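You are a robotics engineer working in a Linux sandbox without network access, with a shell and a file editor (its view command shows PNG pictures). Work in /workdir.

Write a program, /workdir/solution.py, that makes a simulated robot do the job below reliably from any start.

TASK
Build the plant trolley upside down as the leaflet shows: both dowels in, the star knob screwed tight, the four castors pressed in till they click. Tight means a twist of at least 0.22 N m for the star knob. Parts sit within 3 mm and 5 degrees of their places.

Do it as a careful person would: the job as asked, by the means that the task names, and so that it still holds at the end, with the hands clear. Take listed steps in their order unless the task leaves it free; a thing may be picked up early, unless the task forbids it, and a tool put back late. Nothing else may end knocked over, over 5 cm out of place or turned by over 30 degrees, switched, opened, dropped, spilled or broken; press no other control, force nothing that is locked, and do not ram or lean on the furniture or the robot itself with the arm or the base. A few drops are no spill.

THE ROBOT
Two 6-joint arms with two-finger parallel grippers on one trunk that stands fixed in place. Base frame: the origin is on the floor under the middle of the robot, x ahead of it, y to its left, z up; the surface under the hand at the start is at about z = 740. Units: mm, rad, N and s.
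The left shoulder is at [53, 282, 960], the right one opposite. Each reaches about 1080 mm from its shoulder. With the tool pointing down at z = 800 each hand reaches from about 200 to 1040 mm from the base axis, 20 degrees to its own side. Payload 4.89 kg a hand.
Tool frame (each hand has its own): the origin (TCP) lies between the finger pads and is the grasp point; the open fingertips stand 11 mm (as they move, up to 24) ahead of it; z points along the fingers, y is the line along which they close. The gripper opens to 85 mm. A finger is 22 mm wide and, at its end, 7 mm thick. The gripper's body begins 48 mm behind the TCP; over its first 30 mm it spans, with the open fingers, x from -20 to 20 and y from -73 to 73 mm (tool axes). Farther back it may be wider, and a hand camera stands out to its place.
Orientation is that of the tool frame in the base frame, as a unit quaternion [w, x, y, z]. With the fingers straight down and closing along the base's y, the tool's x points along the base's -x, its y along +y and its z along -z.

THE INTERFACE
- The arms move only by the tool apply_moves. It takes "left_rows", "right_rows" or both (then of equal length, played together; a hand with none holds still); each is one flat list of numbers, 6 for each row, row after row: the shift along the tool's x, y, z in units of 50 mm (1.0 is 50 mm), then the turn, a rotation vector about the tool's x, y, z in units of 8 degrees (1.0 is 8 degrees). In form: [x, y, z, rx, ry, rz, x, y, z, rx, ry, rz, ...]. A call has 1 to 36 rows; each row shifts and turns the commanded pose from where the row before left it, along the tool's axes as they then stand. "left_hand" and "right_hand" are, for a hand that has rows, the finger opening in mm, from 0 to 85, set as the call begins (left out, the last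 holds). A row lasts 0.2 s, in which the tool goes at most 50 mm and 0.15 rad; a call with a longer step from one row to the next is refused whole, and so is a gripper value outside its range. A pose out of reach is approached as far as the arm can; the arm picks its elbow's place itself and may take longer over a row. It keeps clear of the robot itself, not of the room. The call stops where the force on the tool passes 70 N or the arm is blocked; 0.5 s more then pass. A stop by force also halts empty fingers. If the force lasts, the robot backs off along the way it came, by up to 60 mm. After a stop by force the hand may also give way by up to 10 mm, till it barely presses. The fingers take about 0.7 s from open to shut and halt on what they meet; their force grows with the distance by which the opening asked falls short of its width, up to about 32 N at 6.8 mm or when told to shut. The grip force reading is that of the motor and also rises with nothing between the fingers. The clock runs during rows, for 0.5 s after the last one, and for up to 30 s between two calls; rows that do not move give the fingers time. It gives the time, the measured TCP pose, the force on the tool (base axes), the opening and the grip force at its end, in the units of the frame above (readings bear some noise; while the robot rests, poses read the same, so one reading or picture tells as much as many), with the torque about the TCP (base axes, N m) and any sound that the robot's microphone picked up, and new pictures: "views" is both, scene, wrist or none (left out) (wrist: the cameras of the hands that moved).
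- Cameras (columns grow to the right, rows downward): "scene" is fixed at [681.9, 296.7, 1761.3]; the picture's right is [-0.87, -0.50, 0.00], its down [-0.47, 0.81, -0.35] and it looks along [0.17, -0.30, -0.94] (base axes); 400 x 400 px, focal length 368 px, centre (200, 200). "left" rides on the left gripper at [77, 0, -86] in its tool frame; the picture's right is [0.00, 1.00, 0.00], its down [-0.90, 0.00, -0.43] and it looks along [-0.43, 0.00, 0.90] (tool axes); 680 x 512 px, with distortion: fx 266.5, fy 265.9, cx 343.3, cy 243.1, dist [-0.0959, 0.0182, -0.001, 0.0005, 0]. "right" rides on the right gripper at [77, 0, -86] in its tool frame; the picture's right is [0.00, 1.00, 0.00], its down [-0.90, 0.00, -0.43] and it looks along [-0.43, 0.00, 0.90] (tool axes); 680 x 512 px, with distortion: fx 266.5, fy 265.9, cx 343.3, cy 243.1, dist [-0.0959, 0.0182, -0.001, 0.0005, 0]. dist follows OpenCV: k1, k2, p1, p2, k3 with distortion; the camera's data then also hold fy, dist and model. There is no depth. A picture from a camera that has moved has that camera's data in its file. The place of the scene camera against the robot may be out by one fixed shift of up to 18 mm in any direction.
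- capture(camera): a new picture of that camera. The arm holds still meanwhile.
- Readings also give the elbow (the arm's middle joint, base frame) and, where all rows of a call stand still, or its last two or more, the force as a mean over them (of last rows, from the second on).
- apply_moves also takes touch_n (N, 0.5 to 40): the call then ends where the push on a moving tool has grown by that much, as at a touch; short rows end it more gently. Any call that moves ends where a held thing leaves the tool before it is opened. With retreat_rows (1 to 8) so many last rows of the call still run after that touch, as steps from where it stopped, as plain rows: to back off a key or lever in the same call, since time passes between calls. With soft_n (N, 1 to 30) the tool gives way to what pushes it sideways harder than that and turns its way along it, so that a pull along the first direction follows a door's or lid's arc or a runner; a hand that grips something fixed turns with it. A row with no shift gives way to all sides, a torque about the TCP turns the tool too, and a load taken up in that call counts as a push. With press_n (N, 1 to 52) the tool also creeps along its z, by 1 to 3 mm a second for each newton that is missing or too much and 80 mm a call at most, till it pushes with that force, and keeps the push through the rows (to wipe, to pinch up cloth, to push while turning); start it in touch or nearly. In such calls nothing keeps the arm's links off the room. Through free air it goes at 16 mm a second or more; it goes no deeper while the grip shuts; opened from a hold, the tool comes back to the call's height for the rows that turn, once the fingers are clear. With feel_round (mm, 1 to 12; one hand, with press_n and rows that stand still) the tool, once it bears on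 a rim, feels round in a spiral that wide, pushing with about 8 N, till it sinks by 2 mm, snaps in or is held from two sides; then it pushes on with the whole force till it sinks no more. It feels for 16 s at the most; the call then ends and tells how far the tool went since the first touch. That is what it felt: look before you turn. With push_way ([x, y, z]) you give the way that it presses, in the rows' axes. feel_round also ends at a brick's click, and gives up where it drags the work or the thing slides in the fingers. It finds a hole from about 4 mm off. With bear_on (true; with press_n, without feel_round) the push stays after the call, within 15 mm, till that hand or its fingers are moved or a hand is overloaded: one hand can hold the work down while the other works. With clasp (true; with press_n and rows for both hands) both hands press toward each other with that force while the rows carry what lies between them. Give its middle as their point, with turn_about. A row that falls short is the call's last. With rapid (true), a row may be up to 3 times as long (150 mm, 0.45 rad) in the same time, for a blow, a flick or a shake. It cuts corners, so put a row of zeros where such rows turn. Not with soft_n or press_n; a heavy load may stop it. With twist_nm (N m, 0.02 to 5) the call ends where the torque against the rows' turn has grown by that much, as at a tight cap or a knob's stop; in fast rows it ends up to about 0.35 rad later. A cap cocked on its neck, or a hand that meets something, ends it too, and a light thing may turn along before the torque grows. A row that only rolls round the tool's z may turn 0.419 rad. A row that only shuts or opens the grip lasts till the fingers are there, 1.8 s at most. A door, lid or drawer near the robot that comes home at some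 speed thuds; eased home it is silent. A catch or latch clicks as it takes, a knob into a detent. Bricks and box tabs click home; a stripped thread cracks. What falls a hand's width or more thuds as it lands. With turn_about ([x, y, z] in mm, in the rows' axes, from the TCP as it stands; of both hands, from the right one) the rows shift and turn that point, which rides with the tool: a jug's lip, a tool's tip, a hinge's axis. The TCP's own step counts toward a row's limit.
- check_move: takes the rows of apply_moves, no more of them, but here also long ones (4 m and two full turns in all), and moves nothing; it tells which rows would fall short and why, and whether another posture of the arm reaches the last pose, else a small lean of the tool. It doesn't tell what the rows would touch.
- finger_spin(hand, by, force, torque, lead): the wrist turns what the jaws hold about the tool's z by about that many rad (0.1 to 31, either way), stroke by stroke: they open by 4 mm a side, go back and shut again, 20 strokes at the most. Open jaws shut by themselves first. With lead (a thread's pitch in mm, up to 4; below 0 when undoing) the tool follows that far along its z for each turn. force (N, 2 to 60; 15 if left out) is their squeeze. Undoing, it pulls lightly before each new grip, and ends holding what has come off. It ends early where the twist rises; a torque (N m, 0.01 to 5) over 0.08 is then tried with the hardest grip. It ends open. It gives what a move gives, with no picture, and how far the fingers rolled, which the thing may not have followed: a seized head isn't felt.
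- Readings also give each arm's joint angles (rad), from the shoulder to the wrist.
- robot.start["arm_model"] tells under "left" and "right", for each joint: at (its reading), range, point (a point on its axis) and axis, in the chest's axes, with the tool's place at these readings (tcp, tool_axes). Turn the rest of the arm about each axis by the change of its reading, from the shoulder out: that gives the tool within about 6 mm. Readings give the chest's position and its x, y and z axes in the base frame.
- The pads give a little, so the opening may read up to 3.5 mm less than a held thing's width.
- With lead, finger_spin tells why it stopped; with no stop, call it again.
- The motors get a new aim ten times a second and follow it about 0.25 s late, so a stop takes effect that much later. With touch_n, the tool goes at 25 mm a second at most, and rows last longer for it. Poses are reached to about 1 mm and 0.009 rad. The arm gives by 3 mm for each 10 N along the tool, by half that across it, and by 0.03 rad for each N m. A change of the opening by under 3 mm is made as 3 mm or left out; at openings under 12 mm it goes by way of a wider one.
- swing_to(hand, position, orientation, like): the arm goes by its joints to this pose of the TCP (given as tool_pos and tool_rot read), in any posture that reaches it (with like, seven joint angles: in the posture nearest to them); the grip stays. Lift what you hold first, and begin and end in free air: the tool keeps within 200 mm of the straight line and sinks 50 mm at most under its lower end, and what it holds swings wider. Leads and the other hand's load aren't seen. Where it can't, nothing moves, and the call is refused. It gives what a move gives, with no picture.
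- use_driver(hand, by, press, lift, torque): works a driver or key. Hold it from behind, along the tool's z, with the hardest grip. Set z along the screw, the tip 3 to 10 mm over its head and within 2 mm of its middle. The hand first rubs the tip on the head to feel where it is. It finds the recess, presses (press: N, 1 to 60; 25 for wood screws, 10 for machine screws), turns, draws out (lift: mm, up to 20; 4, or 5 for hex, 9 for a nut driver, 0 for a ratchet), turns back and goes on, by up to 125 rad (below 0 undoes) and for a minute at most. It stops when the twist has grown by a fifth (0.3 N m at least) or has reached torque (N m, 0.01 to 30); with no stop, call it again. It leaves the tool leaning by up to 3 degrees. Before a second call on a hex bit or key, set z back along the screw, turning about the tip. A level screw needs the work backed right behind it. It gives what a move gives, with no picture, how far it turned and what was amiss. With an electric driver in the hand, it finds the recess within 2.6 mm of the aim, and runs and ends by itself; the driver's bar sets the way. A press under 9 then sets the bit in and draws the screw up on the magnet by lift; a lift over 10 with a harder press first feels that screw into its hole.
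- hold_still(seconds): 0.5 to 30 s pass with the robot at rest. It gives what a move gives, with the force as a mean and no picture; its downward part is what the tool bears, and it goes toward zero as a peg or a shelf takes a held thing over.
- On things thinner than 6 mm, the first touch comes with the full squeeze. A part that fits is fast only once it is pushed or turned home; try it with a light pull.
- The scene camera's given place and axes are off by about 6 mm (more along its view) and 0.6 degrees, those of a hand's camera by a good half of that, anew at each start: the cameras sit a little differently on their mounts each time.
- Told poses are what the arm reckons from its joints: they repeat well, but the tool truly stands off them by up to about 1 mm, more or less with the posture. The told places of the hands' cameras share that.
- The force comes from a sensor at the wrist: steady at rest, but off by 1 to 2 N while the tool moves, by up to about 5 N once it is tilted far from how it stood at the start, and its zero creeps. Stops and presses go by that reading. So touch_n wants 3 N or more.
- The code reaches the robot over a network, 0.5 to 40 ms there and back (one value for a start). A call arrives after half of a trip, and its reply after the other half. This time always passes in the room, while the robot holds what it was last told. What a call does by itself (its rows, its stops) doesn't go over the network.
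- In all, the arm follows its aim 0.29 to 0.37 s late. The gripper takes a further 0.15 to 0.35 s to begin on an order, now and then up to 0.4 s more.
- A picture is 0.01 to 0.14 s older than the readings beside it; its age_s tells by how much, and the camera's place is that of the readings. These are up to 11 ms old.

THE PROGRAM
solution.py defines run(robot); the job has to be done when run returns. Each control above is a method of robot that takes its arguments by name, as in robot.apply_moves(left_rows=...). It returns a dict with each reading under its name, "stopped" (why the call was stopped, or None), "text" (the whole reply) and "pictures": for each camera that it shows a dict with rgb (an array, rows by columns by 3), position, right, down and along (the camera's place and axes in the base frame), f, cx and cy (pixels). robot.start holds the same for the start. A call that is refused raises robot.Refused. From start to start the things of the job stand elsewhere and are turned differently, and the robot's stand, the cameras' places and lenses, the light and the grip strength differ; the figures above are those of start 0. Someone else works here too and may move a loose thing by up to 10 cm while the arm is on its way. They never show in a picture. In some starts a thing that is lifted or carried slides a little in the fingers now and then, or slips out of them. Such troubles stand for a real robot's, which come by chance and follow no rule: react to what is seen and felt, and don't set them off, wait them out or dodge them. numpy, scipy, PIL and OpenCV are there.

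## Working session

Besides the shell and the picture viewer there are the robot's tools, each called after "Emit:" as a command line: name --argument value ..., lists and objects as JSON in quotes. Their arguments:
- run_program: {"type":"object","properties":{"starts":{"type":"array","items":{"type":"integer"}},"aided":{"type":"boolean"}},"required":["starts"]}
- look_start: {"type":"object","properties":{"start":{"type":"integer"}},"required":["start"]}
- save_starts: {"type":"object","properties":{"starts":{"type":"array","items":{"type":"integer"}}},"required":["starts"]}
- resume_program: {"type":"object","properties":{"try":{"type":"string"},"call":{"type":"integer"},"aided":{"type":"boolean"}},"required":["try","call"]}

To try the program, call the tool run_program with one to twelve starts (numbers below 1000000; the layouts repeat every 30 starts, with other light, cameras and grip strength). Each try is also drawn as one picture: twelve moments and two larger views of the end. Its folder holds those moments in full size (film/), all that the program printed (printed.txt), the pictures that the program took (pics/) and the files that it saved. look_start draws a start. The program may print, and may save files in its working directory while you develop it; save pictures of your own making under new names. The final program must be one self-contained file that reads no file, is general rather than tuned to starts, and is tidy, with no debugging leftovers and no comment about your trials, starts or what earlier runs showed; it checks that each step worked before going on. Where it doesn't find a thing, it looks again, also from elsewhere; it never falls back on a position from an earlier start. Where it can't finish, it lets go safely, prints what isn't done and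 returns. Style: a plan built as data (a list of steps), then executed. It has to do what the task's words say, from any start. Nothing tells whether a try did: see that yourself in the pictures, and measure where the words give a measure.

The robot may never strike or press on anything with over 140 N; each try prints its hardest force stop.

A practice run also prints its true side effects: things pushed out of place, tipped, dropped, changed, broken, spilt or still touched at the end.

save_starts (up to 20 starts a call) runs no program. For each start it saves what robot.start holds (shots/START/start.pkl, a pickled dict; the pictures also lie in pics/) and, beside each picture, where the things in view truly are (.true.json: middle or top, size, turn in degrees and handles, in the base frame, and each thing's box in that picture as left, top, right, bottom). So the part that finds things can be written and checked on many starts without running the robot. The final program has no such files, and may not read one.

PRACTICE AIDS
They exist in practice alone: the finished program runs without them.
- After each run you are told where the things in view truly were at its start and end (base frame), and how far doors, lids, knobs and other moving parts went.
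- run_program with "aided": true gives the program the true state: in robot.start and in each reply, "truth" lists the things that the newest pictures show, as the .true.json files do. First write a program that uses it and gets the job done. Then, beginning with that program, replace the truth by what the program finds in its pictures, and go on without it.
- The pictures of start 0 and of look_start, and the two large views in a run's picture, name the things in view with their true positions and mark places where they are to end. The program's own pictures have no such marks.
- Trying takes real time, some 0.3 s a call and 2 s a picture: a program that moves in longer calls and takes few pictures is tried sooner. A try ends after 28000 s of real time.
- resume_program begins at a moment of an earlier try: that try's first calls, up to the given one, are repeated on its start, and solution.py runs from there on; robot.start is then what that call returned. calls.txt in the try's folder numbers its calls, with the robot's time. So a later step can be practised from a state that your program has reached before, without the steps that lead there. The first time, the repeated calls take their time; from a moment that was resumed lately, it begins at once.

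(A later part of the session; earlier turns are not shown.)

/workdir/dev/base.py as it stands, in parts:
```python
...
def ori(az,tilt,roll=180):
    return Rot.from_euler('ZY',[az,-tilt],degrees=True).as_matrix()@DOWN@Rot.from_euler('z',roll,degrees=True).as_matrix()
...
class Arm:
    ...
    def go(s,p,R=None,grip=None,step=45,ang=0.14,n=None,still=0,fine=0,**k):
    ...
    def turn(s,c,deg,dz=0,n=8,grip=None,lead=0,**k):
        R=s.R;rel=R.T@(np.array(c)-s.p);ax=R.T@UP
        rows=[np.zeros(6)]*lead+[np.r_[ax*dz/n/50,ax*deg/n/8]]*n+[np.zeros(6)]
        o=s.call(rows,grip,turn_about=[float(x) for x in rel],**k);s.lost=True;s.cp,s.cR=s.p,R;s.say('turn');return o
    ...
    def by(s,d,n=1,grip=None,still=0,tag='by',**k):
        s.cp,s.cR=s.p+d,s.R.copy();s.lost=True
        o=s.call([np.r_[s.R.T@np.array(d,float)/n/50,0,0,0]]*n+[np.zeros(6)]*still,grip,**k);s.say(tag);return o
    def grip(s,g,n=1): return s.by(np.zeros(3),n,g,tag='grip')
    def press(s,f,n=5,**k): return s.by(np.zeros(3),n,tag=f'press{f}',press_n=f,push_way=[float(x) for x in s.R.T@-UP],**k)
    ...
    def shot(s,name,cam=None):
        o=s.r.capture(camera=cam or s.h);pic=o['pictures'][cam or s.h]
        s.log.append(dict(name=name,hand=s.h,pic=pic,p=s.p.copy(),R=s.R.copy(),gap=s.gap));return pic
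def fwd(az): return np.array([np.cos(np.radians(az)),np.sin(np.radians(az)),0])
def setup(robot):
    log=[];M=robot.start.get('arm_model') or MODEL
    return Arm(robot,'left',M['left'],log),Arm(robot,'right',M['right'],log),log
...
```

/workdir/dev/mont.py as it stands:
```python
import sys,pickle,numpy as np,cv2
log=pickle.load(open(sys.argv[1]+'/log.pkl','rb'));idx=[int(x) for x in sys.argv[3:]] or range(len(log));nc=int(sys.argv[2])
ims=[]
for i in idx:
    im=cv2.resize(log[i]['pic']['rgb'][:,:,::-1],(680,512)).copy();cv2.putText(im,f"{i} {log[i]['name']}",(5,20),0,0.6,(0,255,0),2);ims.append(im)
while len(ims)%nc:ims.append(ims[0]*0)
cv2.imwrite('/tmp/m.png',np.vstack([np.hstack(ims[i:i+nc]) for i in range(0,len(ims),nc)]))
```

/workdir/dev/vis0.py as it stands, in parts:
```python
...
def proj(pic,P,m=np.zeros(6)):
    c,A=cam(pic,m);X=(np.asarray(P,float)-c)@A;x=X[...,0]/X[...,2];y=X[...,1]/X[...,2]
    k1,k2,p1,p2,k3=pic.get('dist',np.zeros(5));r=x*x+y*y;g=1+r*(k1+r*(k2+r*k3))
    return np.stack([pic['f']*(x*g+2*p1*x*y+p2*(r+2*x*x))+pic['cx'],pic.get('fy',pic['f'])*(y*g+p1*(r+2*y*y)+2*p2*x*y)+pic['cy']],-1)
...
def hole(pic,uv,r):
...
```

```bash
cd /workdir; cat runs/014_start0/printed.txt | cut -c1-220; rm -f /tmp/m.png; python3 dev/mont.py runs/014_start0 2 1 3 4 5 6 8
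```

```text
 529.1 l by p[962.4  48.  909.7] e[-0.8 -0.3  0.2] er[0. 0. 0.] F[-0.4 -0.3  2.6] T[ 0.35 -0.01 -0.04] gap 54.0 gf 0.0 q[0.33 1.82]  
 530.8 l go p[849.  200.  999.7] e[-1.   0.  -0.3] er[-0.2 -0.   0.3] F[-0.8 -0.7  1.3] T[ 0.27 -0.03  0.02] gap 54.0 gf 0.0 q[1.4  2.16]  
like [-0.21  0.43  0.    1.94  2.97  1.03  2.5 ]
 534.7 r swing p[ 750.  -299.7  950.2] e[0.  0.3 0.2] er[-0.   0.  -0.3] F[0.6 1.3 1.1] T[-0.27  0.06 -0.07] gap 85.2 gf 0.0 q[1.94 2.5 ]  
 536.8 r go p[ 735.3 -309.5  830.1] e[0.3 0.5 0.1] er[-0.1  0.1  0. ] F[0.9 2.6 1.5] T[-0.28  0.13 -0.25] gap 85.2 gf 0.1 q[1.94 2.95]  
 538.1 r go p[ 760.  -310.5  900.2] e[ 0.  -0.5  0.2] er[0.3 0.  0.3] F[0.8 1.7 0.8] T[-0.25  0.07 -0.16] gap 85.2 gf 0.1 q[2.01 2.68]  
 540.8 r go p[ 845.2 -340.4  900.1] e[ 0.2 -0.4  0.1] er[0.  0.1 0. ] F[0.8 1.3 3.1] T[-0.55 -0.03  0.12] gap 48.3 gf 0.1 q[1.07 1.04]  
 542.3 r go p[ 844.8 -313.4  850.8] e[-0.2  0.3  0.1] er[0.  0.1 0. ] F[1.  1.5 3.3] T[-0.58 -0.04  0.15] gap 48.3 gf 0.1 q[1.13 1.09]  
 544.2 r go p[ 845.  -313.8  800.7] e[ 0.  -0.1 -0. ] er[0.  0.1 0. ] F[1.  1.3 3.4] T[-0.58 -0.02  0.14] gap 48.3 gf 0.0 q[1.15 1.09]  
 545.7 r grip p[ 845.  -313.8  800.8] e[0.  0.  0.1] er[0. 0. 0.] F[0.7 1.4 3.5] T[-0.56 -0.01  0.14] gap 26.4 gf 31.7 q[1.15 1.09]  
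 547.2 r by p[ 844.8 -313.8  805.6] e[-0.2  0.  -0.2] er[0. 0. 0.] F[0.8 1.6 2.3] T[-0.53 -0.02  0.11] gap 26.4 gf 32.0 q[1.15 1.09]  
 548.7 r by p[ 844.9 -313.7  810.4] e[ 0.1  0.1 -0.2] er[0. 0. 0.] F[0.9 1.2 2.3] T[-0.53 -0.01  0.12] gap 26.4 gf 31.7 q[1.14 1.09]  
 550.2 r by p[ 845.  -313.7  815.2] e[ 0.1  0.  -0.2] er[0. 0. 0.] F[1.1 1.2 2. ] T[-0.47  0.    0.16] gap 26.4 gf 32.5 q[1.14 1.09]  
 552.1 r by p[ 845.  -313.6  895.5] e[0.  0.1 0.3] er[0. 0. 0.] F[0.9 1.7 2.2] T[-0.53 -0.01  0.11] gap 26.4 gf 31.9 q[1.1  1.09]  
 554.2 r go p[ 799.6 -100.2  949.4] e[-0.4 -0.2 -0.6] er[0.  0.1 0. ] F[1.  1.3 2.6] T[-0.54 -0.03  0.15] gap 26.4 gf 31.8 q[1.3  1.54]  
 556.3 l go p[693.1 -13.2 935.2] e[13.1 16.8  5.2] er[ 4.1  1.4 -2.2] F[ 0.3 -1.4  1.9] T[0.32 0.2  0.08] gap 54.0 gf 0.1 q[1.81 3.06]  {'left hand out of reach, approached as far as the arm can': 'row 7 (row 7: joint 6 
```

View /tmp/m.png

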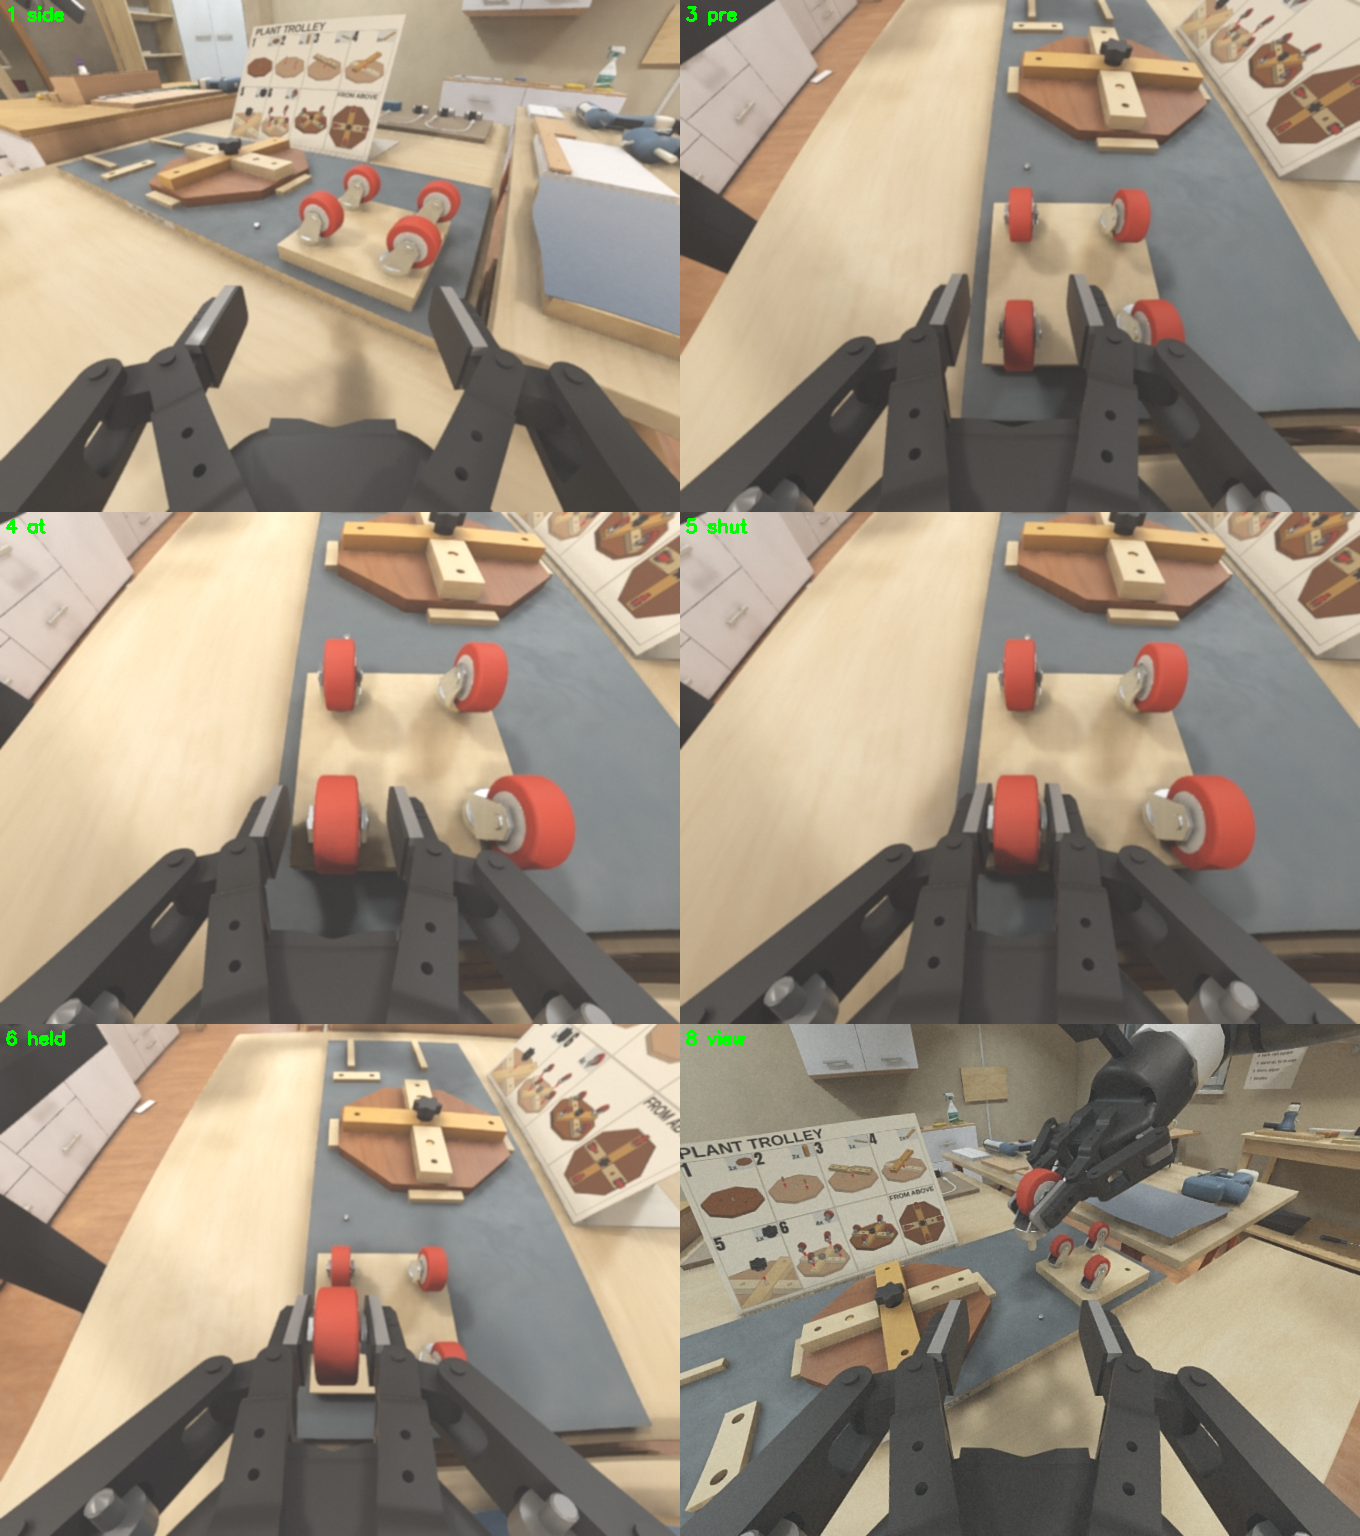

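```bash
cd /workdir; tail -2 runs/014_start0/calls.txt
cat > dev/e11.py <<'E'
def locate(pic,P,r):
    P=np.array(P,float);uv=proj(pic,P);rp=np.linalg.norm(proj(pic,P+r*np.array(pic['right']))-uv)
    c,_=hole(pic,uv,rp)
    s=least_squares(lambda x:proj(pic,[x[0],x[1],P[2]])-c,P[:2]);print('hole',s.x);return np.r_[s.x,P[2]]
def run(robot):
    L,Rr,log=setup(robot)
    try:
        L.go([800,250,1000],ori(-45,45))
        az=50;R=ori(az,55)
        def tcp(H): return np.array(H)+26*UP-5.5*fwd(az)-R@[0,0,10]
        H=[961.5,-61,788]
        Rr.go(tcp(H)+30*UP-35*fwd(az),R,still=2);H=locate(Rr.shot('look'),H,4.4)
        Rr.go(tcp(H)+17*UP,still=2);Rr.shot('hov')
        for k in range(10):
            o=Rr.by(-2*UP,2,still=2)
            if Rr.F[2]>12:break
        Rr.shot('down')
        for f in(12,18,24,30,36):
            o=Rr.press(f,6);print(o['text'].split('chest axes')[1])
        Rr.shot('pressed')
        for k in range(10):
            Rr.by(3*UP,2,still=2)
            if Rr.F[2]<-3:break
        Rr.shot('pulled')
    finally:
        pickle.dump(log,open('log.pkl','wb'))
E
cat dev/vis0.py dev/base.py dev/e11.py > solution.py
```

```text
305 556.3 s apply_moves
306 556.4 s capture
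```

Emit:
resume_program --try "runs/014_start0" --call 306

```text
start 0: the program ran to its end; ended at 595 s after 29 calls; force stops 0; side effects: tro castor2 is still touched; picture: runs/015_start0/film.png
truly, at the start (base frame, mm): lower batten middle [935.0, 302.0, 774.0], turned 0.0 degrees; upper batten middle [935.0, 388.0, 774.0], turned 0.0 degrees; locating dowel middle [840.0, 230.0, 768.0], turned -90.0 degrees; locating dowel middle [900.0, 230.0, 768.0], turned -90.0 degrees; star knob middle [850.0, -130.0, 766.0], turned 0.0 degrees; stem castor middle [845.0, -224.0, 790.0], turned -90.0 degrees; stem castor middle [845.0, -309.0, 790.0], turned -90.0 degrees; stem castor middle [925.0, -224.0, 790.0], turned -90.0 degrees; stem castor middle [925.0, -309.0, 790.0], turned -90.0 degrees; seat cover middle [962.0, -519.0, 798.0], its own corners [[832.0, -636.0, 799.0], [1080.0, -641.0, 799.0], [1087.0, -409.0, 799.0], [839.0, -404.0, 799.0]], 100% lying open; stool seat board middle [960.0, -520.0, 789.0], turned 0.0 degrees; trolley deck middle [965.0, 40.0, 776.0], turned -90.0 degrees
truly, at the end (base frame, mm): lower batten middle [966.0, 39.0, 779.0], turned -92.0 degrees; upper batten middle [966.0, 39.0, 779.0], turned -3.0 degrees; locating dowel middle [963.0, -20.0, 773.0], turned -83.0 degrees; locating dowel middle [967.0, 100.0, 773.0], turned -82.0 degrees; star knob middle [965.0, 40.0, 799.0], turned -15.0 degrees; stem castor middle [845.0, -224.0, 790.0], turned -90.0 degrees; stem castor middle [965.0, -68.0, 829.0], turned -130.0 degrees; stem castor middle [925.0, -224.0, 790.0], turned -90.0 degrees; stem castor middle [925.0, -309.0, 790.0], turned -90.0 degrees; trolley kit board middle [965.0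, 40.0, 756.0], turned -90.0 degrees; trolley deck middle [965.0, 40.0, 776.0], turned -92.0 degrees; trolley leaflet middle [1254.0, 88.0, 873.0], turned -90.0 degrees; seat cover middle [962.0, -519.0, 798.0], its own corners [[832.0, -636.0, 799.0], [1080.0, -641.0, 799.0], [1087.0, -409.0, 799.0], [839.0, -404.0, 799.0]], 100% lying open
 ] F[-2.   0.7 12.8] T[-0.34  0.2  -0.01] gap 26.4 gf 32.1 q[0.99 2.62]  
 573.0 r press12 p[960.6 -71.6 831.8] e[0.1 0.1 0. ] er[-0.2  0.1 -0.1] F[-1.7  0.9 11.2] T[-0.39  0.21 -0.02] gap 26.4 gf 31.6 q[0.99 2.62]  
: [[1.0, 0.0, 0.0004], [0.0, 1.0, 0.0], [-0.0004, 0.0, 1.0]]
 574.9 r press18 p[960.5 -71.7 831.7] e[-0.1 -0.1 -0.1] er[ 0.2 -0.2  0. ] F[-1.7  1.  17.4] T[-0.3   0.16 -0.01] gap 26.4 gf 31.9 q[0.99 2.62]  
: [[1.0, 0.0, 0.0006], [0.0, 1.0, 0.0], [-0.0006, 0.0, 1.0]]
 576.8 r press24 p[960.3 -71.8 831.6] e[-0.2 -0.1 -0.1] er[ 0.2 -0.5  0.1] F[-0.1  1.9 21.8] T[-0.19  0.   -0.05] gap 26.4 gf 31.3 q[1.   2.62]  
: [[1.0, 0.0, 0.0007], [0.0, 1.0, 0.0], [-0.0007, 0.0, 1.0]]
 578.6 r press30 p[960.3 -71.8 831.5] e[ 0.   0.  -0.1] er[ 0.2 -0.4  0. ] F[-0.6  2.  28.9] T[-0.13 -0.03 -0.05] gap 26.4 gf 31.8 q[1.   2.62]  
: [[1.0, 0.0, 0.0009], [0.0, 1.0, -0.0001], [-0.0009, 0.0001, 1.0]]
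 580.5 r press36 p[960.2 -72.  831.3] e[-0.1 -0.2 -0.2] er[ 0.2 -0.3 -0. ] F[-0.5  1.8 34.7] T[-0.09 -0.07 -0.04] gap 26.4 gf 31.6 q[1.   2.62]  
: [[1.0, 0.0, 0.0011], [0.0, 1.0, -0.0001], [-0.0011, 0.0001, 1.0]]
 582.0 r by p[960.5 -71.9 831.3] e[ 0.3  0.1 -3. ] er[-0.   0.3  0.1] F[-2.6  1.  32. ] T[-0.15 -0.01 -0.04] gap 26.4 gf 32.3 q[0.99 2.62]  
 583.5 r by p[960.7 -71.8 831.4] e[ 0.2  0.1 -2.9] er[-0.2  0.2 -0. ] F[-2.5  1.2 27.5] T[-0.21  0.   -0.06] gap 26.4 gf 31.5 q[0.99 2.62]  
 585.0 r by p[960.7 -71.8 831.4] e[ 0.  0. -3.] er[-0.1  0.  -0.2] F[-0.2  1.9 22.5] T[-0.22 -0.05 -0.08] gap 26.4 gf 32.0 q[0.99 2.62]  
 586.4 r by p[960.8 -71.8 831.5] e[ 0.1  0.  -2.9] er[-0.2  0.3  0. ] F[ 1.1  2.6 17.4] T[-0.28 -0.03 -0.06] gap 26.4 gf 32.0 q[0.99 2.62]  
 587.9 r by p[960.9 -71.5 831.6] e[ 0.1  0.3 -2.9] er[-0.1  0.1 -0. ] F[ 0.8  2.3 12.8] T[-0.3  -0.01 -0.07] gap 26.4 gf 31.4 q[0.99 2.62]  
 589.4 r by p[961.  -71.4 831.7] e[ 0.1  0.1 -2.9] er[-0.2  0.4 -0. ] F[1.2 2.6 7.8] T[-0.39  0.07 -0.09] gap 26.4 gf 31.4 q[0.99 2.62]  
 590.8 r by p[961.1 -71.4 831.8] e[ 0.1  0.  -2.9] er[-0.2  0.3  0. ] F[1.2 2.3 2.7] T[-0.41  0.1  -0.08] gap 26.4 gf 31.9 q[0.99 2.62]  
 592.3 r by p[961.1 -71.5 834.6] e[ 0.  -0.1 -0.2] er[0. 0. 0.] F[0.5 1.9 1.4] T[-0.4   0.09 -0.09] gap 26.4 gf 31.5 q[0.99 2.62]  
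 593.8 r by p[961.2 -71.4 837.1] e[ 0.1  0.1 -0.5] er[0. 0. 0.] F[0.7 1.8 1.2] T[-0.37  0.1  -0.09] gap 26.4 gf 32.1 q[0.99 2.62]  
 595.2 r by p[961.5 -71.6 840.1] e[ 0.3 -0.2  0. ] er[-0.1  0.  -0.2] F[0.7 1.5 1.3] T[-0.38  0.1  -0.06] gap 26.4 gf 32.0 q[0.99 2.62]
```

```bash
cd /workdir; cat runs/015_start0/printed.txt | cut -c1-260; rm -f /tmp/m.png; python3 dev/mont.py runs/015_start0 2 0 1 2 3
```

```text
 558.6 l go p[799.8 249.8 999.9] e[-0.2 -0.2 -0.1] er[-0.1 -0.1 -0.1] F[-0.2 -1.6  1.7] T[0.36 0.08 0.09] gap 54.0 gf 0.1 q[1.69 2.39]  
 560.9 r go p[930.7 -98.3 850.5] e[ 0.5 -0.   0.8] er[ 0.1 -0.3 -0.2] F[0.6 1.6 1.1] T[-0.36  0.08 -0.07] gap 26.4 gf 32.4 q[1.18 2.59]  
hole [968.67 -61.49]
 562.2 r go p[960.1 -71.7 837.5] e[0.2 0.3 0.8] er[ 0.2 -0.3 -0.1] F[0.6 1.7 1.1] T[-0.35  0.08 -0.06] gap 26.4 gf 31.9 q[1.   2.62]  
 563.7 r by p[960.3 -71.5 835.3] e[ 0.2  0.2 -0.2] er[0. 0. 0.] F[0.6 2.1 1.5] T[-0.43  0.12 -0.08] gap 26.4 gf 31.3 q[1.   2.62]  
 565.2 r by p[960.2 -71.6 833.1] e[-0.1 -0.1 -0.2] er[0. 0. 0.] F[0.8 2.1 1.5] T[-0.44  0.14 -0.06] gap 26.4 gf 31.7 q[1.   2.62]  
 566.7 r by p[960.4 -71.7 831.8] e[ 0.2 -0.1  0.7] er[ 0.1 -0.1 -0.1] F[1.1 1.9 3.3] T[-0.37  0.13 -0.03] gap 26.4 gf 31.7 q[1.   2.62]  
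 568.1 r by p[960.5 -71.7 831.8] e[0.1 0.  2. ] er[-0.   0.1  0. ] F[1.6 2.3 6. ] T[-0.34  0.1  -0.03] gap 26.4 gf 31.7 q[1.   2.62]  
 569.6 r by p[960.4 -71.7 831.8] e[-0.1  0.   2. ] er[ 0.  -0.2  0.1] F[0.7 1.9 9.4] T[-0.33  0.12 -0.04] gap 26.4 gf 31.5 q[1.   2.62]  
 571.1 r by p[960.5 -71.7 831.8] e[0.1 0.  2. ] er[0.1 0.  0. ] F[-2.   0.7 12.8] T[-0.34  0.2  -0.01] gap 26.4 gf 32.1 q[0.99 2.62]  
 573.0 r press12 p[960.6 -71.6 831.8] e[0.1 0.1 0. ] er[-0.2  0.1 -0.1] F[-1.7  0.9 11.2] T[-0.39  0.21 -0.02] gap 26.4 gf 31.6 q[0.99 2.62]  
: [[1.0, 0.0, 0.0004], [0.0, 1.0, 0.0], [-0.0004, 0.0, 1.0]]
 574.9 r press18 p[960.5 -71.7 831.7] e[-0.1 -0.1 -0.1] er[ 0.2 -0.2  0. ] F[-1.7  1.  17.4] T[-0.3   0.16 -0.01] gap 26.4 gf 31.9 q[0.99 2.62]  
: [[1.0, 0.0, 0.0006], [0.0, 1.0, 0.0], [-0.0006, 0.0, 1.0]]
 576.8 r press24 p[960.3 -71.8 831.6] e[-0.2 -0.1 -0.1] er[ 0.2 -0.5  0.1] F[-0.1  1.9 21.8] T[-0.19  0.   -0.05] gap 26.4 gf 31.3 q[1.   2.62]  
: [[1.0, 0.0, 0.0007], [0.0, 1.0, 0.0], [-0.0007, 0.0, 1.0]]
 578.6 r press30 p[960.3 -71.8 831.5] e[ 0.   0.  -0.1] er[ 0.2 -0.4  0. ] F[-0.6  2.  28.9] T[-0.13 -0.03 -0.05] gap 26.4 gf 31.8 q[1.   2.62]  
: [[1.0, 0.0, 0.0009], [0.0, 1.0, -0.0001], [-0.0009, 0.0001, 1.0]]
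 580.5 r press36 p[960.2 -72.  831.3] e[-0.1 -0.2 -0.2] er[ 0.2 -0.3 -0. ] F[-0.5  1.8 34.7] T[-0.09 -0.07 -0.04] gap 26.4 gf 31.6 q[1.   2.62]  
: [[1.0, 0.0, 0.0011], [0.0, 1.0, -0.0001], [-0.0011, 0.0001, 1.0]]
 582.0 r by p[960.5 -71.9 831.3] e[ 0.3  0.1 -3. ] er[-0.   0.3  0.1] F[-2.6  1.  32. ] T[-0.15 -0.01 -0.04] gap 26.4 gf 32.3 q[0.99 2.62]  
 583.5 r by p[960.7 -71.8 831.4] e[ 0.2  0.1 -2.9] er[-0.2  0.2 -0. ] F[-2.5  1.2 27.5] T[-0.21  0.   -0.06] gap 26.4 gf 31.5 q[0.99 2.62]  
 585.0 r by p[960.7 -71.8 831.4] e[ 0.  0. -3.] er[-0.1  0.  -0.2] F[-0.2  1.9 22.5] T[-0.22 -0.05 -0.08] gap 26.4 gf 32.0 q[0.99 2.62]  
 586.4 r by p[960.8 -71.8 831.5] e[ 0.1  0.  -2.9] er[-0.2  0.3  0. ] F[ 1.1  2.6 17.4] T[-0.28 -0.03 -0.06] gap 26.4 gf 32.0 q[0.99 2.62]  
 587.9 r by p[960.9 -71.5 831.6] e[ 0.1  0.3 -2.9] er[-0.1  0.1 -0. ] F[ 0.8  2.3 12.8] T[-0.3  -0.01 -0.07] gap 26.4 gf 31.4 q[0.99 2.62]  
 589.4 r by p[961.  -71.4 831.7] e[ 0.1  0.1 -2.9] er[-0.2  0.4 -0. ] F[1.2 2.6 7.8] T[-0.39  0.07 -0.09] gap 26.4 gf 31.4 q[0.99 2.62]  
 590.8 r by p[961.1 -71.4 831.8] e[ 0.1  0.  -2.9] er[-0.2  0.3  0. ] F[1.2 2.3 2.7] T[-0.41  0.1  -0.08] gap 26.4 gf 31.9 q[0.99 2.62]  
 592.3 r by p[961.1 -71.5 834.6] e[ 0.  -0.1 -0.2] er[0. 0. 0.] F[0.5 1.9 1.4] T[-0.4   0.09 -0.09] gap 26.4 gf 31.5 q[0.99 2.62]  
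 593.8 r by p[961.2 -71.4 837.1] e[ 0.1  0.1 -0.5] er[0. 0. 0.] F[0.7 1.8 1.2] T[-0.37  0.1  -0.09] gap 26.4 gf 32.1 q[0.99 2.62]  
 595.2 r by p[961.5 -71.6 840.1] e[ 0.3 -0.2  0. ] er[-0.1  0.  -0.2] F[0.7 1.5 1.3] T[-0.38  0.1  -0.06] gap 26.4 gf 32.0 q[0.99 2.62]  
```

View /tmp/m.png

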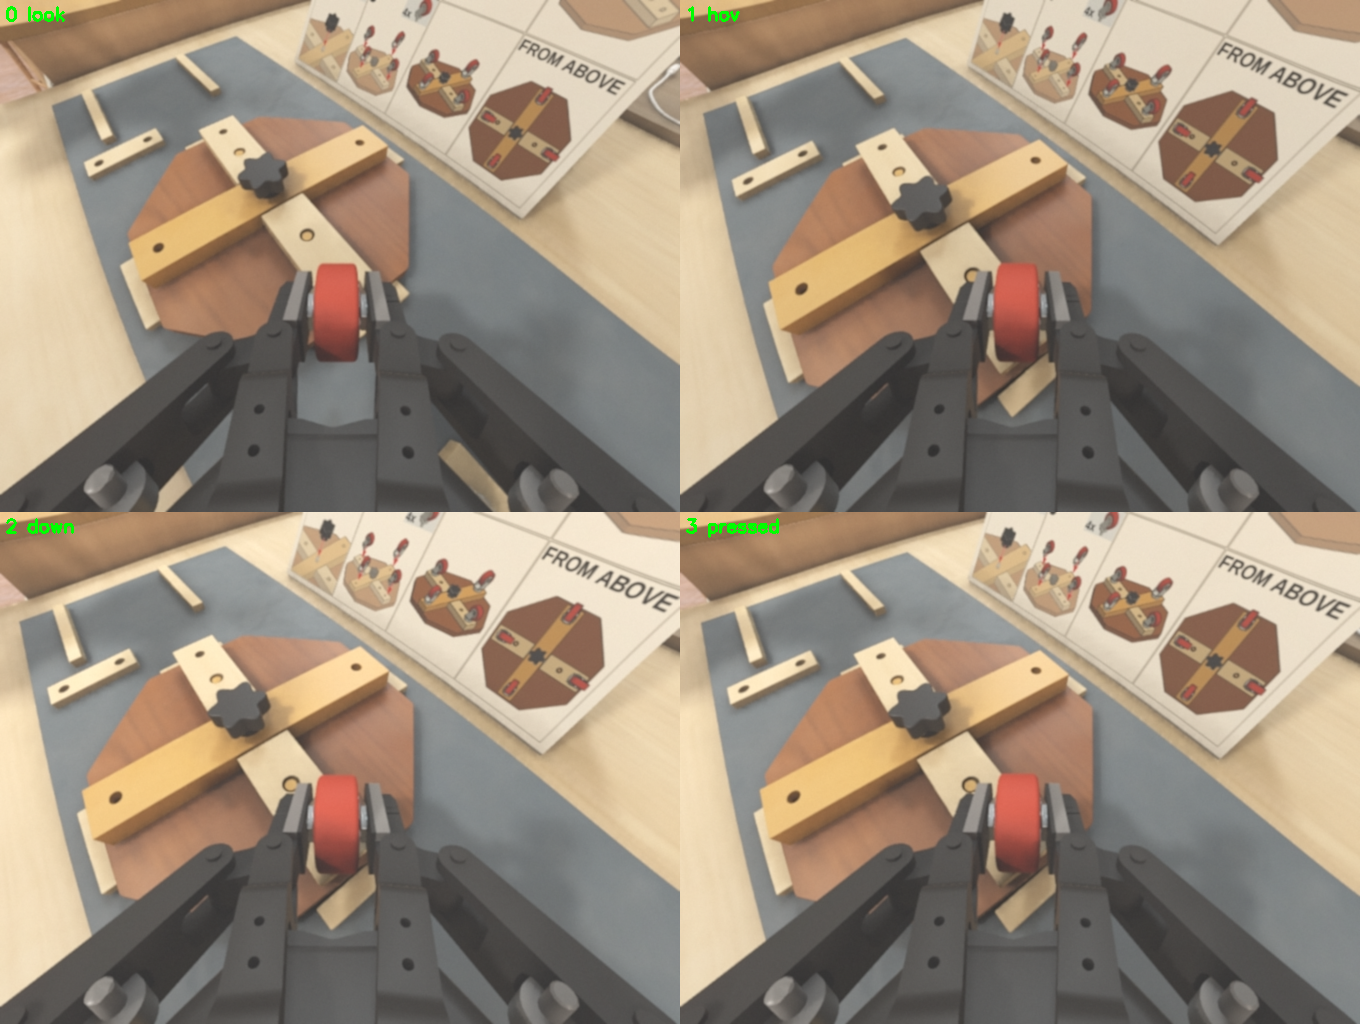

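```bash
cd /workdir/dev; python3 - <<'E'
from vis0 import *
log=pickle.load(open('../runs/015_start0/log.pkl','rb'))+pickle.load(open('../runs/014_start0/log.pkl','rb'))[6:8]
L=np.array([[-100,0],[100,0],[0,100],[0,60],[0,-60],[0,-100]]);rr=[4.4,4.4,4.4,5.6,5.6,4.4]
def W(x): 
    c,s=np.cos(x[2]),np.sin(x[2]);return np.c_[L@np.array([[c,s],[-s,c]])+x[:2],np.full(6,788.)]
x0=np.array([965.5,39.3,-.04])
for e in log:
    pic=e['pic'];out=[]
    for P,r in zip(W(x0),rr):
        uv=proj(pic,P);rp=np.linalg.norm(proj(pic,P+r*np.array(pic['right']))-uv)
        h=hole(pic,uv,rp)
        if h is None:out.append(None);continue
        s=least_squares(lambda x:proj(pic,[x[0],x[1],P[2]])-h[0],P[:2]);out.append(np.round(s.x-P[:2],1))
    print(e['name'],out)
print(W(x0))
E
```

```text
look [array([-1.6,  5.5]), array([-1. ,  0.5]), array([-0.7,  3.7]), array([21.9,  0.8]), array([-1.8,  2.5]), array([ 7.2, -0.9])]
hov [array([-1.8,  5.2]), array([-1. ,  0.3]), array([-0.8,  3.6]), array([ -5.3, -22. ]), array([-16.6,  -7.3]), array([  1.3, -14.4])]
down [array([-1.9,  5.4]), array([-0.9,  0.6]), array([-1. ,  3.8]), array([ -5.8, -20.5]), array([-14.2,  -7.7]), array([-13.3,  -6.7])]
pressed [array([-1.8,  5.4]), array([-1. ,  0.6]), array([-0.9,  3.9]), array([ -4.4, -18.8]), array([-13.9,  -7.8]), array([-12.7,  -8.2])]
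pulled [array([-2. ,  5.5]), array([-0.9,  0.8]), array([-1. ,  4.1]), array([ -4.9, -23.4]), array([-13.2,  -4.2]), array([-12.8,  -6.9])]
held [array([-1.9,  3.2]), array([-1.8, -2. ]), array([  2.4, -40.8]), array([-12.7, -25.7]), array([26.3, 19. ]), array([-2.3,  0.6])]
held2 [array([-2.4,  2.6]), array([-2.1, -2.2]), array([-1.8,  0.6]), array([24.8, 30.3]), array([24.9, 23.7]), array([-2.7, -0.2])]
[[ 865.58   43.3   788.  ]
 [1065.42   35.3   788.  ]
 [ 969.5   139.22  788.  ]
 [ 967.9    99.25  788.  ]
 [ 963.1   -20.65  788.  ]
 [ 961.5   -60.62  788.  ]]
```

```bash
cd /workdir; tail -1 runs/015_start0/calls.txt
cat > dev/e12.py <<'E'
def run(robot):
    L,Rr,log=setup(robot)
    try:
        az=50;R=ori(az,55)
        def tcp(H): return np.array(H)+26*UP-6*fwd(az)-R@[0,0,10]
        H=[961.,-60.5,788]
        Rr.go(tcp(H)+20*UP,R,still=2);Rr.lost=True
        Rr.go(tcp(H)+15*UP,R,still=2);Rr.shot('hov')
        for k in range(10):
            o=Rr.by(-2*UP,2,still=2)
            if Rr.F[2]>8:break
        Rr.shot('down')
        for f in(9,12,15,18,22,26,30,36):
            o=Rr.press(f,6);print(o['text'].split('chest axes')[1][60:])
        Rr.shot('pressed')
        for k in range(14):
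            Rr.by(3*UP,2,still=2)
            if Rr.F[2]<-3:break
        Rr.shot('pulled')
        Rr.by(-2*UP,2,still=2)
        c=np.array([961,-60.5,800])
        for k in range(3):Rr.turn(c,-4,n=2)
        Rr.grip(48,3);Rr.by(60*UP,3,still=2);Rr.shot('after')
    finally:
        pickle.dump(log,open('log.pkl','wb'))
E
cat dev/base.py dev/e12.py > solution.py
```

```text
335 595.3 s capture
```

Emit:
resume_program --try "runs/015_start0" --call 335

```text
start 0: the program ran to its end; ended at 648 s after 39 calls; force stops 0; side effects: none; picture: runs/016_start0/film.png
truly, at the start (base frame, mm): lower batten middle [935.0, 302.0, 774.0], turned 0.0 degrees; upper batten middle [935.0, 388.0, 774.0], turned 0.0 degrees; locating dowel middle [840.0, 230.0, 768.0], turned -90.0 degrees; locating dowel middle [900.0, 230.0, 768.0], turned -90.0 degrees; star knob middle [850.0, -130.0, 766.0], turned 0.0 degrees; stem castor middle [845.0, -224.0, 790.0], turned -90.0 degrees; stem castor middle [845.0, -309.0, 790.0], turned -90.0 degrees; stem castor middle [925.0, -224.0, 790.0], turned -90.0 degrees; stem castor middle [925.0, -309.0, 790.0], turned -90.0 degrees; seat cover middle [962.0, -519.0, 798.0], its own corners [[832.0, -636.0, 799.0], [1080.0, -641.0, 799.0], [1087.0, -409.0, 799.0], [839.0, -404.0, 799.0]], 100% lying open; stool seat board middle [960.0, -520.0, 789.0], turned 0.0 degrees; trolley deck middle [965.0, 40.0, 776.0], turned -90.0 degrees
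truly, at the end (base frame, mm): lower batten middle [966.0, 40.0, 779.0], turned -92.0 degrees; upper batten middle [966.0, 39.0, 779.0], turned -3.0 degrees; locating dowel middle [963.0, -20.0, 773.0], turned -83.0 degrees; locating dowel middle [968.0, 100.0, 773.0], turned -78.0 degrees; star knob middle [965.0, 40.0, 799.0], turned -15.0 degrees; stem castor middle [845.0, -224.0, 790.0], turned -90.0 degrees; stem castor middle [956.0, -66.0, 807.0], turned -136.0 degrees; stem castor middle [925.0, -224.0, 790.0], turned -90.0 degrees; stem castor middle [925.0, -309.0, 790.0], turned -90.0 degrees; trolley kit board middle [965.0, 40.0, 756.0], turned -90.0 degrees; trolley deck middle [965.0, 40.0, 776.0], turned -92.0 degrees; trolley leaflet middle [1254.0, 88.0, 873.0], turned -90.0 degrees
 1.9 19.4] T[-0.24  0.   -0.02] gap 26.4 gf 31.9 q[1.03 2.62]  {'heard': 'snap'}

heard: snap
 623.9 r press26 p[951.7 -71.4 816.5] e[-0.1  0.   0. ] er[ 0.2 -0.1  0.1] F[-0.3  1.9 25.5] T[-0.18  0.01 -0.04] gap 26.4 gf 31.7 q[1.03 2.62]  

 625.8 r press30 p[951.7 -71.5 816.4] e[ 0.  -0.1 -0.1] er[ 0.2 -0.3 -0.1] F[-0.3  1.7 28.7] T[-0.11 -0.02 -0.04] gap 26.4 gf 31.7 q[1.03 2.62]  
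, 1.0]]
 627.6 r press36 p[951.6 -71.6 816.2] e[-0.1 -0.1 -0.2] er[ 0.1 -0.3  0.1] F[-1.4  1.7 36.6] T[-0.06 -0.06 -0.02] gap 26.4 gf 31.7 q[1.03 2.62]  
, 1.0]]
 629.1 r by p[951.7 -71.5 816.2] e[ 0.1  0.1 -3. ] er[-0.1  0.3  0.1] F[-3.6  0.4 31.8] T[-0.12 -0.05 -0.02] gap 26.4 gf 31.5 q[1.03 2.62]  
 630.6 r by p[951.8 -71.5 816.3] e[ 0.1  0.  -2.9] er[-0.2  0.2 -0.1] F[-3.5  0.1 27.1] T[-0.17 -0.03  0.03] gap 26.4 gf 31.5 q[1.03 2.62]  
 632.1 r by p[951.9 -71.4 816.3] e[ 0.1  0.1 -3. ] er[-0.1  0.1 -0.2] F[-3.4  0.2 22.4] T[-0.22 -0.04  0.06] gap 26.4 gf 31.8 q[1.03 2.62]  
 633.5 r by p[952.  -71.3 816.4] e[ 0.1  0.1 -2.9] er[-0.2  0.2  0. ] F[-2.5  0.3 17.6] T[-0.31 -0.02  0.06] gap 26.4 gf 31.6 q[1.03 2.62]  
 635.0 r by p[952.1 -71.3 816.5] e[ 0.1  0.  -2.9] er[0.  0.2 0.1] F[-2.4  0.2 13.3] T[-0.37 -0.02  0.09] gap 26.4 gf 31.6 q[1.03 2.62]  
 636.5 r by p[952.3 -71.3 816.6] e[ 0.2  0.  -2.9] er[-0.2  0.4 -0. ] F[-1.3  0.6  8.5] T[-0.41  0.04  0.08] gap 26.4 gf 31.8 q[1.03 2.62]  
 638.0 r by p[952.3 -71.2 816.7] e[ 0.   0.1 -2.9] er[-0.1  0.2 -0.3] F[1.6 2.1 3. ] T[-0.42  0.03 -0.04] gap 26.4 gf 31.2 q[1.03 2.62]  
 639.4 r by p[952.4 -70.7 818.2] e[ 0.1  0.5 -1.5] er[-0.2  0.2  0. ] F[-0.1  1.5 -3.6] T[-0.55  0.1  -0.03] gap 26.4 gf 31.7 q[1.03 2.62]  
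 641.0 r by p[952.2 -71.  817.3] e[-0.2 -0.3  1.1] er[ 0.2 -0.1 -0. ] F[0.6 1.4 0.9] T[-0.44  0.12 -0.03] gap 26.4 gf 31.5 q[1.03 2.62]  
 642.2 r turn p[950.9 -70.7 817. ] e[0. 0. 0.] er[-0.2  0.1 -3.3] F[-1.2 -0.5 -0.7] T[-0.51  0.08  0.23] gap 26.1 gf 32.0 q[1.05 2.67]  
 643.5 r turn p[949.9 -70.2 817.5] e[0. 0. 0.] er[ 0.2 -0.  -4.1] F[-3.7 -1.   0.2] T[-0.37  0.31  0.29] gap 26.1 gf 31.8 q[1.08 2.74]  
 644.8 r turn p[950.1 -69.6 818.8] e[0. 0. 0.] er[ 0.1  0.1 -4.7] F[-1.  -1.5  1.8] T[-0.35  0.12 -0.17] gap 25.5 gf 31.7 q[1.09 2.82]  {'heard': 'pop'}
 646.6 r grip p[950.5 -68.3 818. ] e[ 0.4  1.3 -0.8] er[0. 0. 0.] F[0.6 1.6 0.7] T[-0.27  0.03 -0.1 ] gap 48.3 gf 0.0 q[1.09 2.82]  
 648.3 r by p[949.9 -68.4 877.2] e[-0.6 -0.1 -0.8] er[0. 0. 0.] F[0.8 1.7 1.1] T[-0.27  0.09 -0.1 ] gap 48.3 gf 0.1 q[1.11 2.82]
```

```bash
cd /workdir; cat runs/016_start0/printed.txt | cut -c1-260
```

```text
 596.6 r go p[951.5 -71.4 840.5] e[-0.4 -0.   0.8] er[ 0.1 -0.   0.4] F[1.1 2.1 1.5] T[-0.43  0.14 -0.06] gap 26.4 gf 31.8 q[1.04 2.61]  
 597.9 r go p[951.4 -71.7 834.1] e[-0.5 -0.3 -0.6] er[-0.  -0.  -0.3] F[0.6 1.9 1.7] T[-0.44  0.11 -0.07] gap 26.4 gf 32.4 q[1.04 2.62]  
 599.4 r by p[951.4 -71.7 832.9] e[0.  0.  0.8] er[0. 0. 0.] F[0.9 1.7 1.6] T[-0.41  0.12 -0.01] gap 26.4 gf 32.1 q[1.04 2.62]  
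 600.9 r by p[951.8 -71.5 830.8] e[ 0.4  0.2 -0.1] er[ 0.  -0.2  0.1] F[1.6 1.7 2.5] T[-0.39  0.06 -0.06] gap 26.4 gf 31.4 q[1.04 2.62]  
 602.3 r by p[951.7 -71.3 828.6] e[-0.1  0.2 -0.2] er[-0.   0.2 -0.1] F[0.8 1.5 1.8] T[-0.39  0.13 -0.02] gap 26.4 gf 31.6 q[1.04 2.62]  
 603.8 r by p[952.1 -71.5 826.5] e[ 0.4 -0.2 -0.1] er[0. 0. 0.] F[0.8 1.7 1.8] T[-0.41  0.13 -0.05] gap 26.4 gf 31.6 q[1.03 2.62]  
 605.3 r by p[952.  -71.4 824.4] e[-0.1  0.1 -0.1] er[0. 0. 0.] F[0.9 1.7 1.5] T[-0.38  0.12 -0.05] gap 26.4 gf 31.5 q[1.03 2.62]  
 606.7 r by p[952.2 -71.9 823.3] e[ 0.2 -0.5  0.9] er[0. 0. 0.] F[0.9 1.8 1.6] T[-0.4   0.12 -0.06] gap 26.4 gf 31.9 q[1.03 2.62]  
 608.2 r by p[951.8 -71.5 820.9] e[-0.4  0.4 -0.4] er[0. 0. 0.] F[0.8 1.6 1.9] T[-0.43  0.14 -0.03] gap 26.4 gf 32.4 q[1.03 2.62]  
 609.7 r by p[952.1 -71.3 818.7] e[ 0.3  0.2 -0.2] er[0. 0. 0.] F[0.6 1.6 1.8] T[-0.4   0.13 -0.06] gap 26.4 gf 32.1 q[1.03 2.62]  
 611.1 r by p[952.  -71.3 817.9] e[-0.1  0.   1.2] er[ 0.1 -0.3  0.1] F[0.3 2.  5. ] T[-0.42  0.02 -0.1 ] gap 26.4 gf 32.1 q[1.03 2.62]  
 612.6 r by p[951.9 -71.4 817.8] e[-0.1 -0.1  1.9] er[ 0.  -0.1 -0. ] F[0.6 2.1 7.9] T[-0.41  0.03 -0.04] gap 26.4 gf 31.3 q[1.03 2.62]  
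 614.5 r press9 p[952.  -71.1 817.8] e[0.1 0.3 0. ] er[-0.  -0.   0.1] F[1.  1.9 8.1] T[-0.4   0.02 -0.03] gap 26.4 gf 32.2 q[1.03 2.62]  

 616.4 r press12 p[952.1 -71.2 817.7] e[ 0.1 -0.1 -0.1] er[ 0.1 -0.1  0. ] F[ 0.4  1.7 11.2] T[-0.43  0.02 -0.06] gap 26.4 gf 31.8 q[1.03 2.62]  

 618.3 r press15 p[952.1 -71.3 817.6] e[ 0.  -0.1 -0.1] er[ 0.1 -0.1  0. ] F[ 0.4  2.  14.6] T[-0.38  0.03 -0.04] gap 26.4 gf 31.9 q[1.03 2.62]  

 620.1 r press18 p[952.1 -71.3 817.5] e[ 0.   0.  -0.1] er[ 0.1 -0.2 -0. ] F[ 0.3  1.9 17.6] T[-0.34  0.01 -0.05] gap 26.4 gf 31.4 q[1.03 2.62]  

 622.0 r press22 p[951.8 -71.4 816.5] e[-0.3 -0.1 -1. ] er[ 0.2 -0.1  0.1] F[-0.8  1.9 19.4] T[-0.24  0.   -0.02] gap 26.4 gf 31.9 q[1.03 2.62]  {'heard': 'snap'}

heard: snap
 623.9 r press26 p[951.7 -71.4 816.5] e[-0.1  0.   0. ] er[ 0.2 -0.1  0.1] F[-0.3  1.9 25.5] T[-0.18  0.01 -0.04] gap 26.4 gf 31.7 q[1.03 2.62]  

 625.8 r press30 p[951.7 -71.5 816.4] e[ 0.  -0.1 -0.1] er[ 0.2 -0.3 -0.1] F[-0.3  1.7 28.7] T[-0.11 -0.02 -0.04] gap 26.4 gf 31.7 q[1.03 2.62]  
, 1.0]]
 627.6 r press36 p[951.6 -71.6 816.2] e[-0.1 -0.1 -0.2] er[ 0.1 -0.3  0.1] F[-1.4  1.7 36.6] T[-0.06 -0.06 -0.02] gap 26.4 gf 31.7 q[1.03 2.62]  
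, 1.0]]
 629.1 r by p[951.7 -71.5 816.2] e[ 0.1  0.1 -3. ] er[-0.1  0.3  0.1] F[-3.6  0.4 31.8] T[-0.12 -0.05 -0.02] gap 26.4 gf 31.5 q[1.03 2.62]  
 630.6 r by p[951.8 -71.5 816.3] e[ 0.1  0.  -2.9] er[-0.2  0.2 -0.1] F[-3.5  0.1 27.1] T[-0.17 -0.03  0.03] gap 26.4 gf 31.5 q[1.03 2.62]  
 632.1 r by p[951.9 -71.4 816.3] e[ 0.1  0.1 -3. ] er[-0.1  0.1 -0.2] F[-3.4  0.2 22.4] T[-0.22 -0.04  0.06] gap 26.4 gf 31.8 q[1.03 2.62]  
 633.5 r by p[952.  -71.3 816.4] e[ 0.1  0.1 -2.9] er[-0.2  0.2  0. ] F[-2.5  0.3 17.6] T[-0.31 -0.02  0.06] gap 26.4 gf 31.6 q[1.03 2.62]  
 635.0 r by p[952.1 -71.3 816.5] e[ 0.1  0.  -2.9] er[0.  0.2 0.1] F[-2.4  0.2 13.3] T[-0.37 -0.02  0.09] gap 26.4 gf 31.6 q[1.03 2.62]  
 636.5 r by p[952.3 -71.3 816.6] e[ 0.2  0.  -2.9] er[-0.2  0.4 -0. ] F[-1.3  0.6  8.5] T[-0.41  0.04  0.08] gap 26.4 gf 31.8 q[1.03 2.62]  
 638.0 r by p[952.3 -71.2 816.7] e[ 0.   0.1 -2.9] er[-0.1  0.2 -0.3] F[1.6 2.1 3. ] T[-0.42  0.03 -0.04] gap 26.4 gf 31.2 q[1.03 2.62]  
 639.4 r by p[952.4 -70.7 818.2] e[ 0.1  0.5 -1.5] er[-0.2  0.2  0. ] F[-0.1  1.5 -3.6] T[-0.55  0.1  -0.03] gap 26.4 gf 31.7 q[1.03 2.62]  
 641.0 r by p[952.2 -71.  817.3] e[-0.2 -0.3  1.1] er[ 0.2 -0.1 -0. ] F[0.6 1.4 0.9] T[-0.44  0.12 -0.03] gap 26.4 gf 31.5 q[1.03 2.62]  
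 642.2 r turn p[950.9 -70.7 817. ] e[0. 0. 0.] er[-0.2  0.1 -3.3] F[-1.2 -0.5 -0.7] T[-0.51  0.08  0.23] gap 26.1 gf 32.0 q[1.05 2.67]  
 643.5 r turn p[949.9 -70.2 817.5] e[0. 0. 0.] er[ 0.2 -0.  -4.1] F[-3.7 -1.   0.2] T[-0.37  0.31  0.29] gap 26.1 gf 31.8 q[1.08 2.74]  
 644.8 r turn p[950.1 -69.6 818.8] e[0. 0. 0.] er[ 0.1  0.1 -4.7] F[-1.  -1.5  1.8] T[-0.35  0.12 -0.17] gap 25.5 gf 31.7 q[1.09 2.82]  {'heard': 'pop'}
 646.6 r grip p[950.5 -68.3 818. ] e[ 0.4  1.3 -0.8] er[0. 0. 0.] F[0.6 1.6 0.7] T[-0.27  0.03 -0.1 ] gap 48.3 gf 0.0 q[1.09 2.82]  
 648.3 r by p[949.9 -68.4 877.2] e[-0.6 -0.1 -0.8] er[0. 0. 0.] F[0.8 1.7 1.1] T[-0.27  0.09 -0.1 ] gap 48.3 gf 0.1 q[1.11 2.82]  
```

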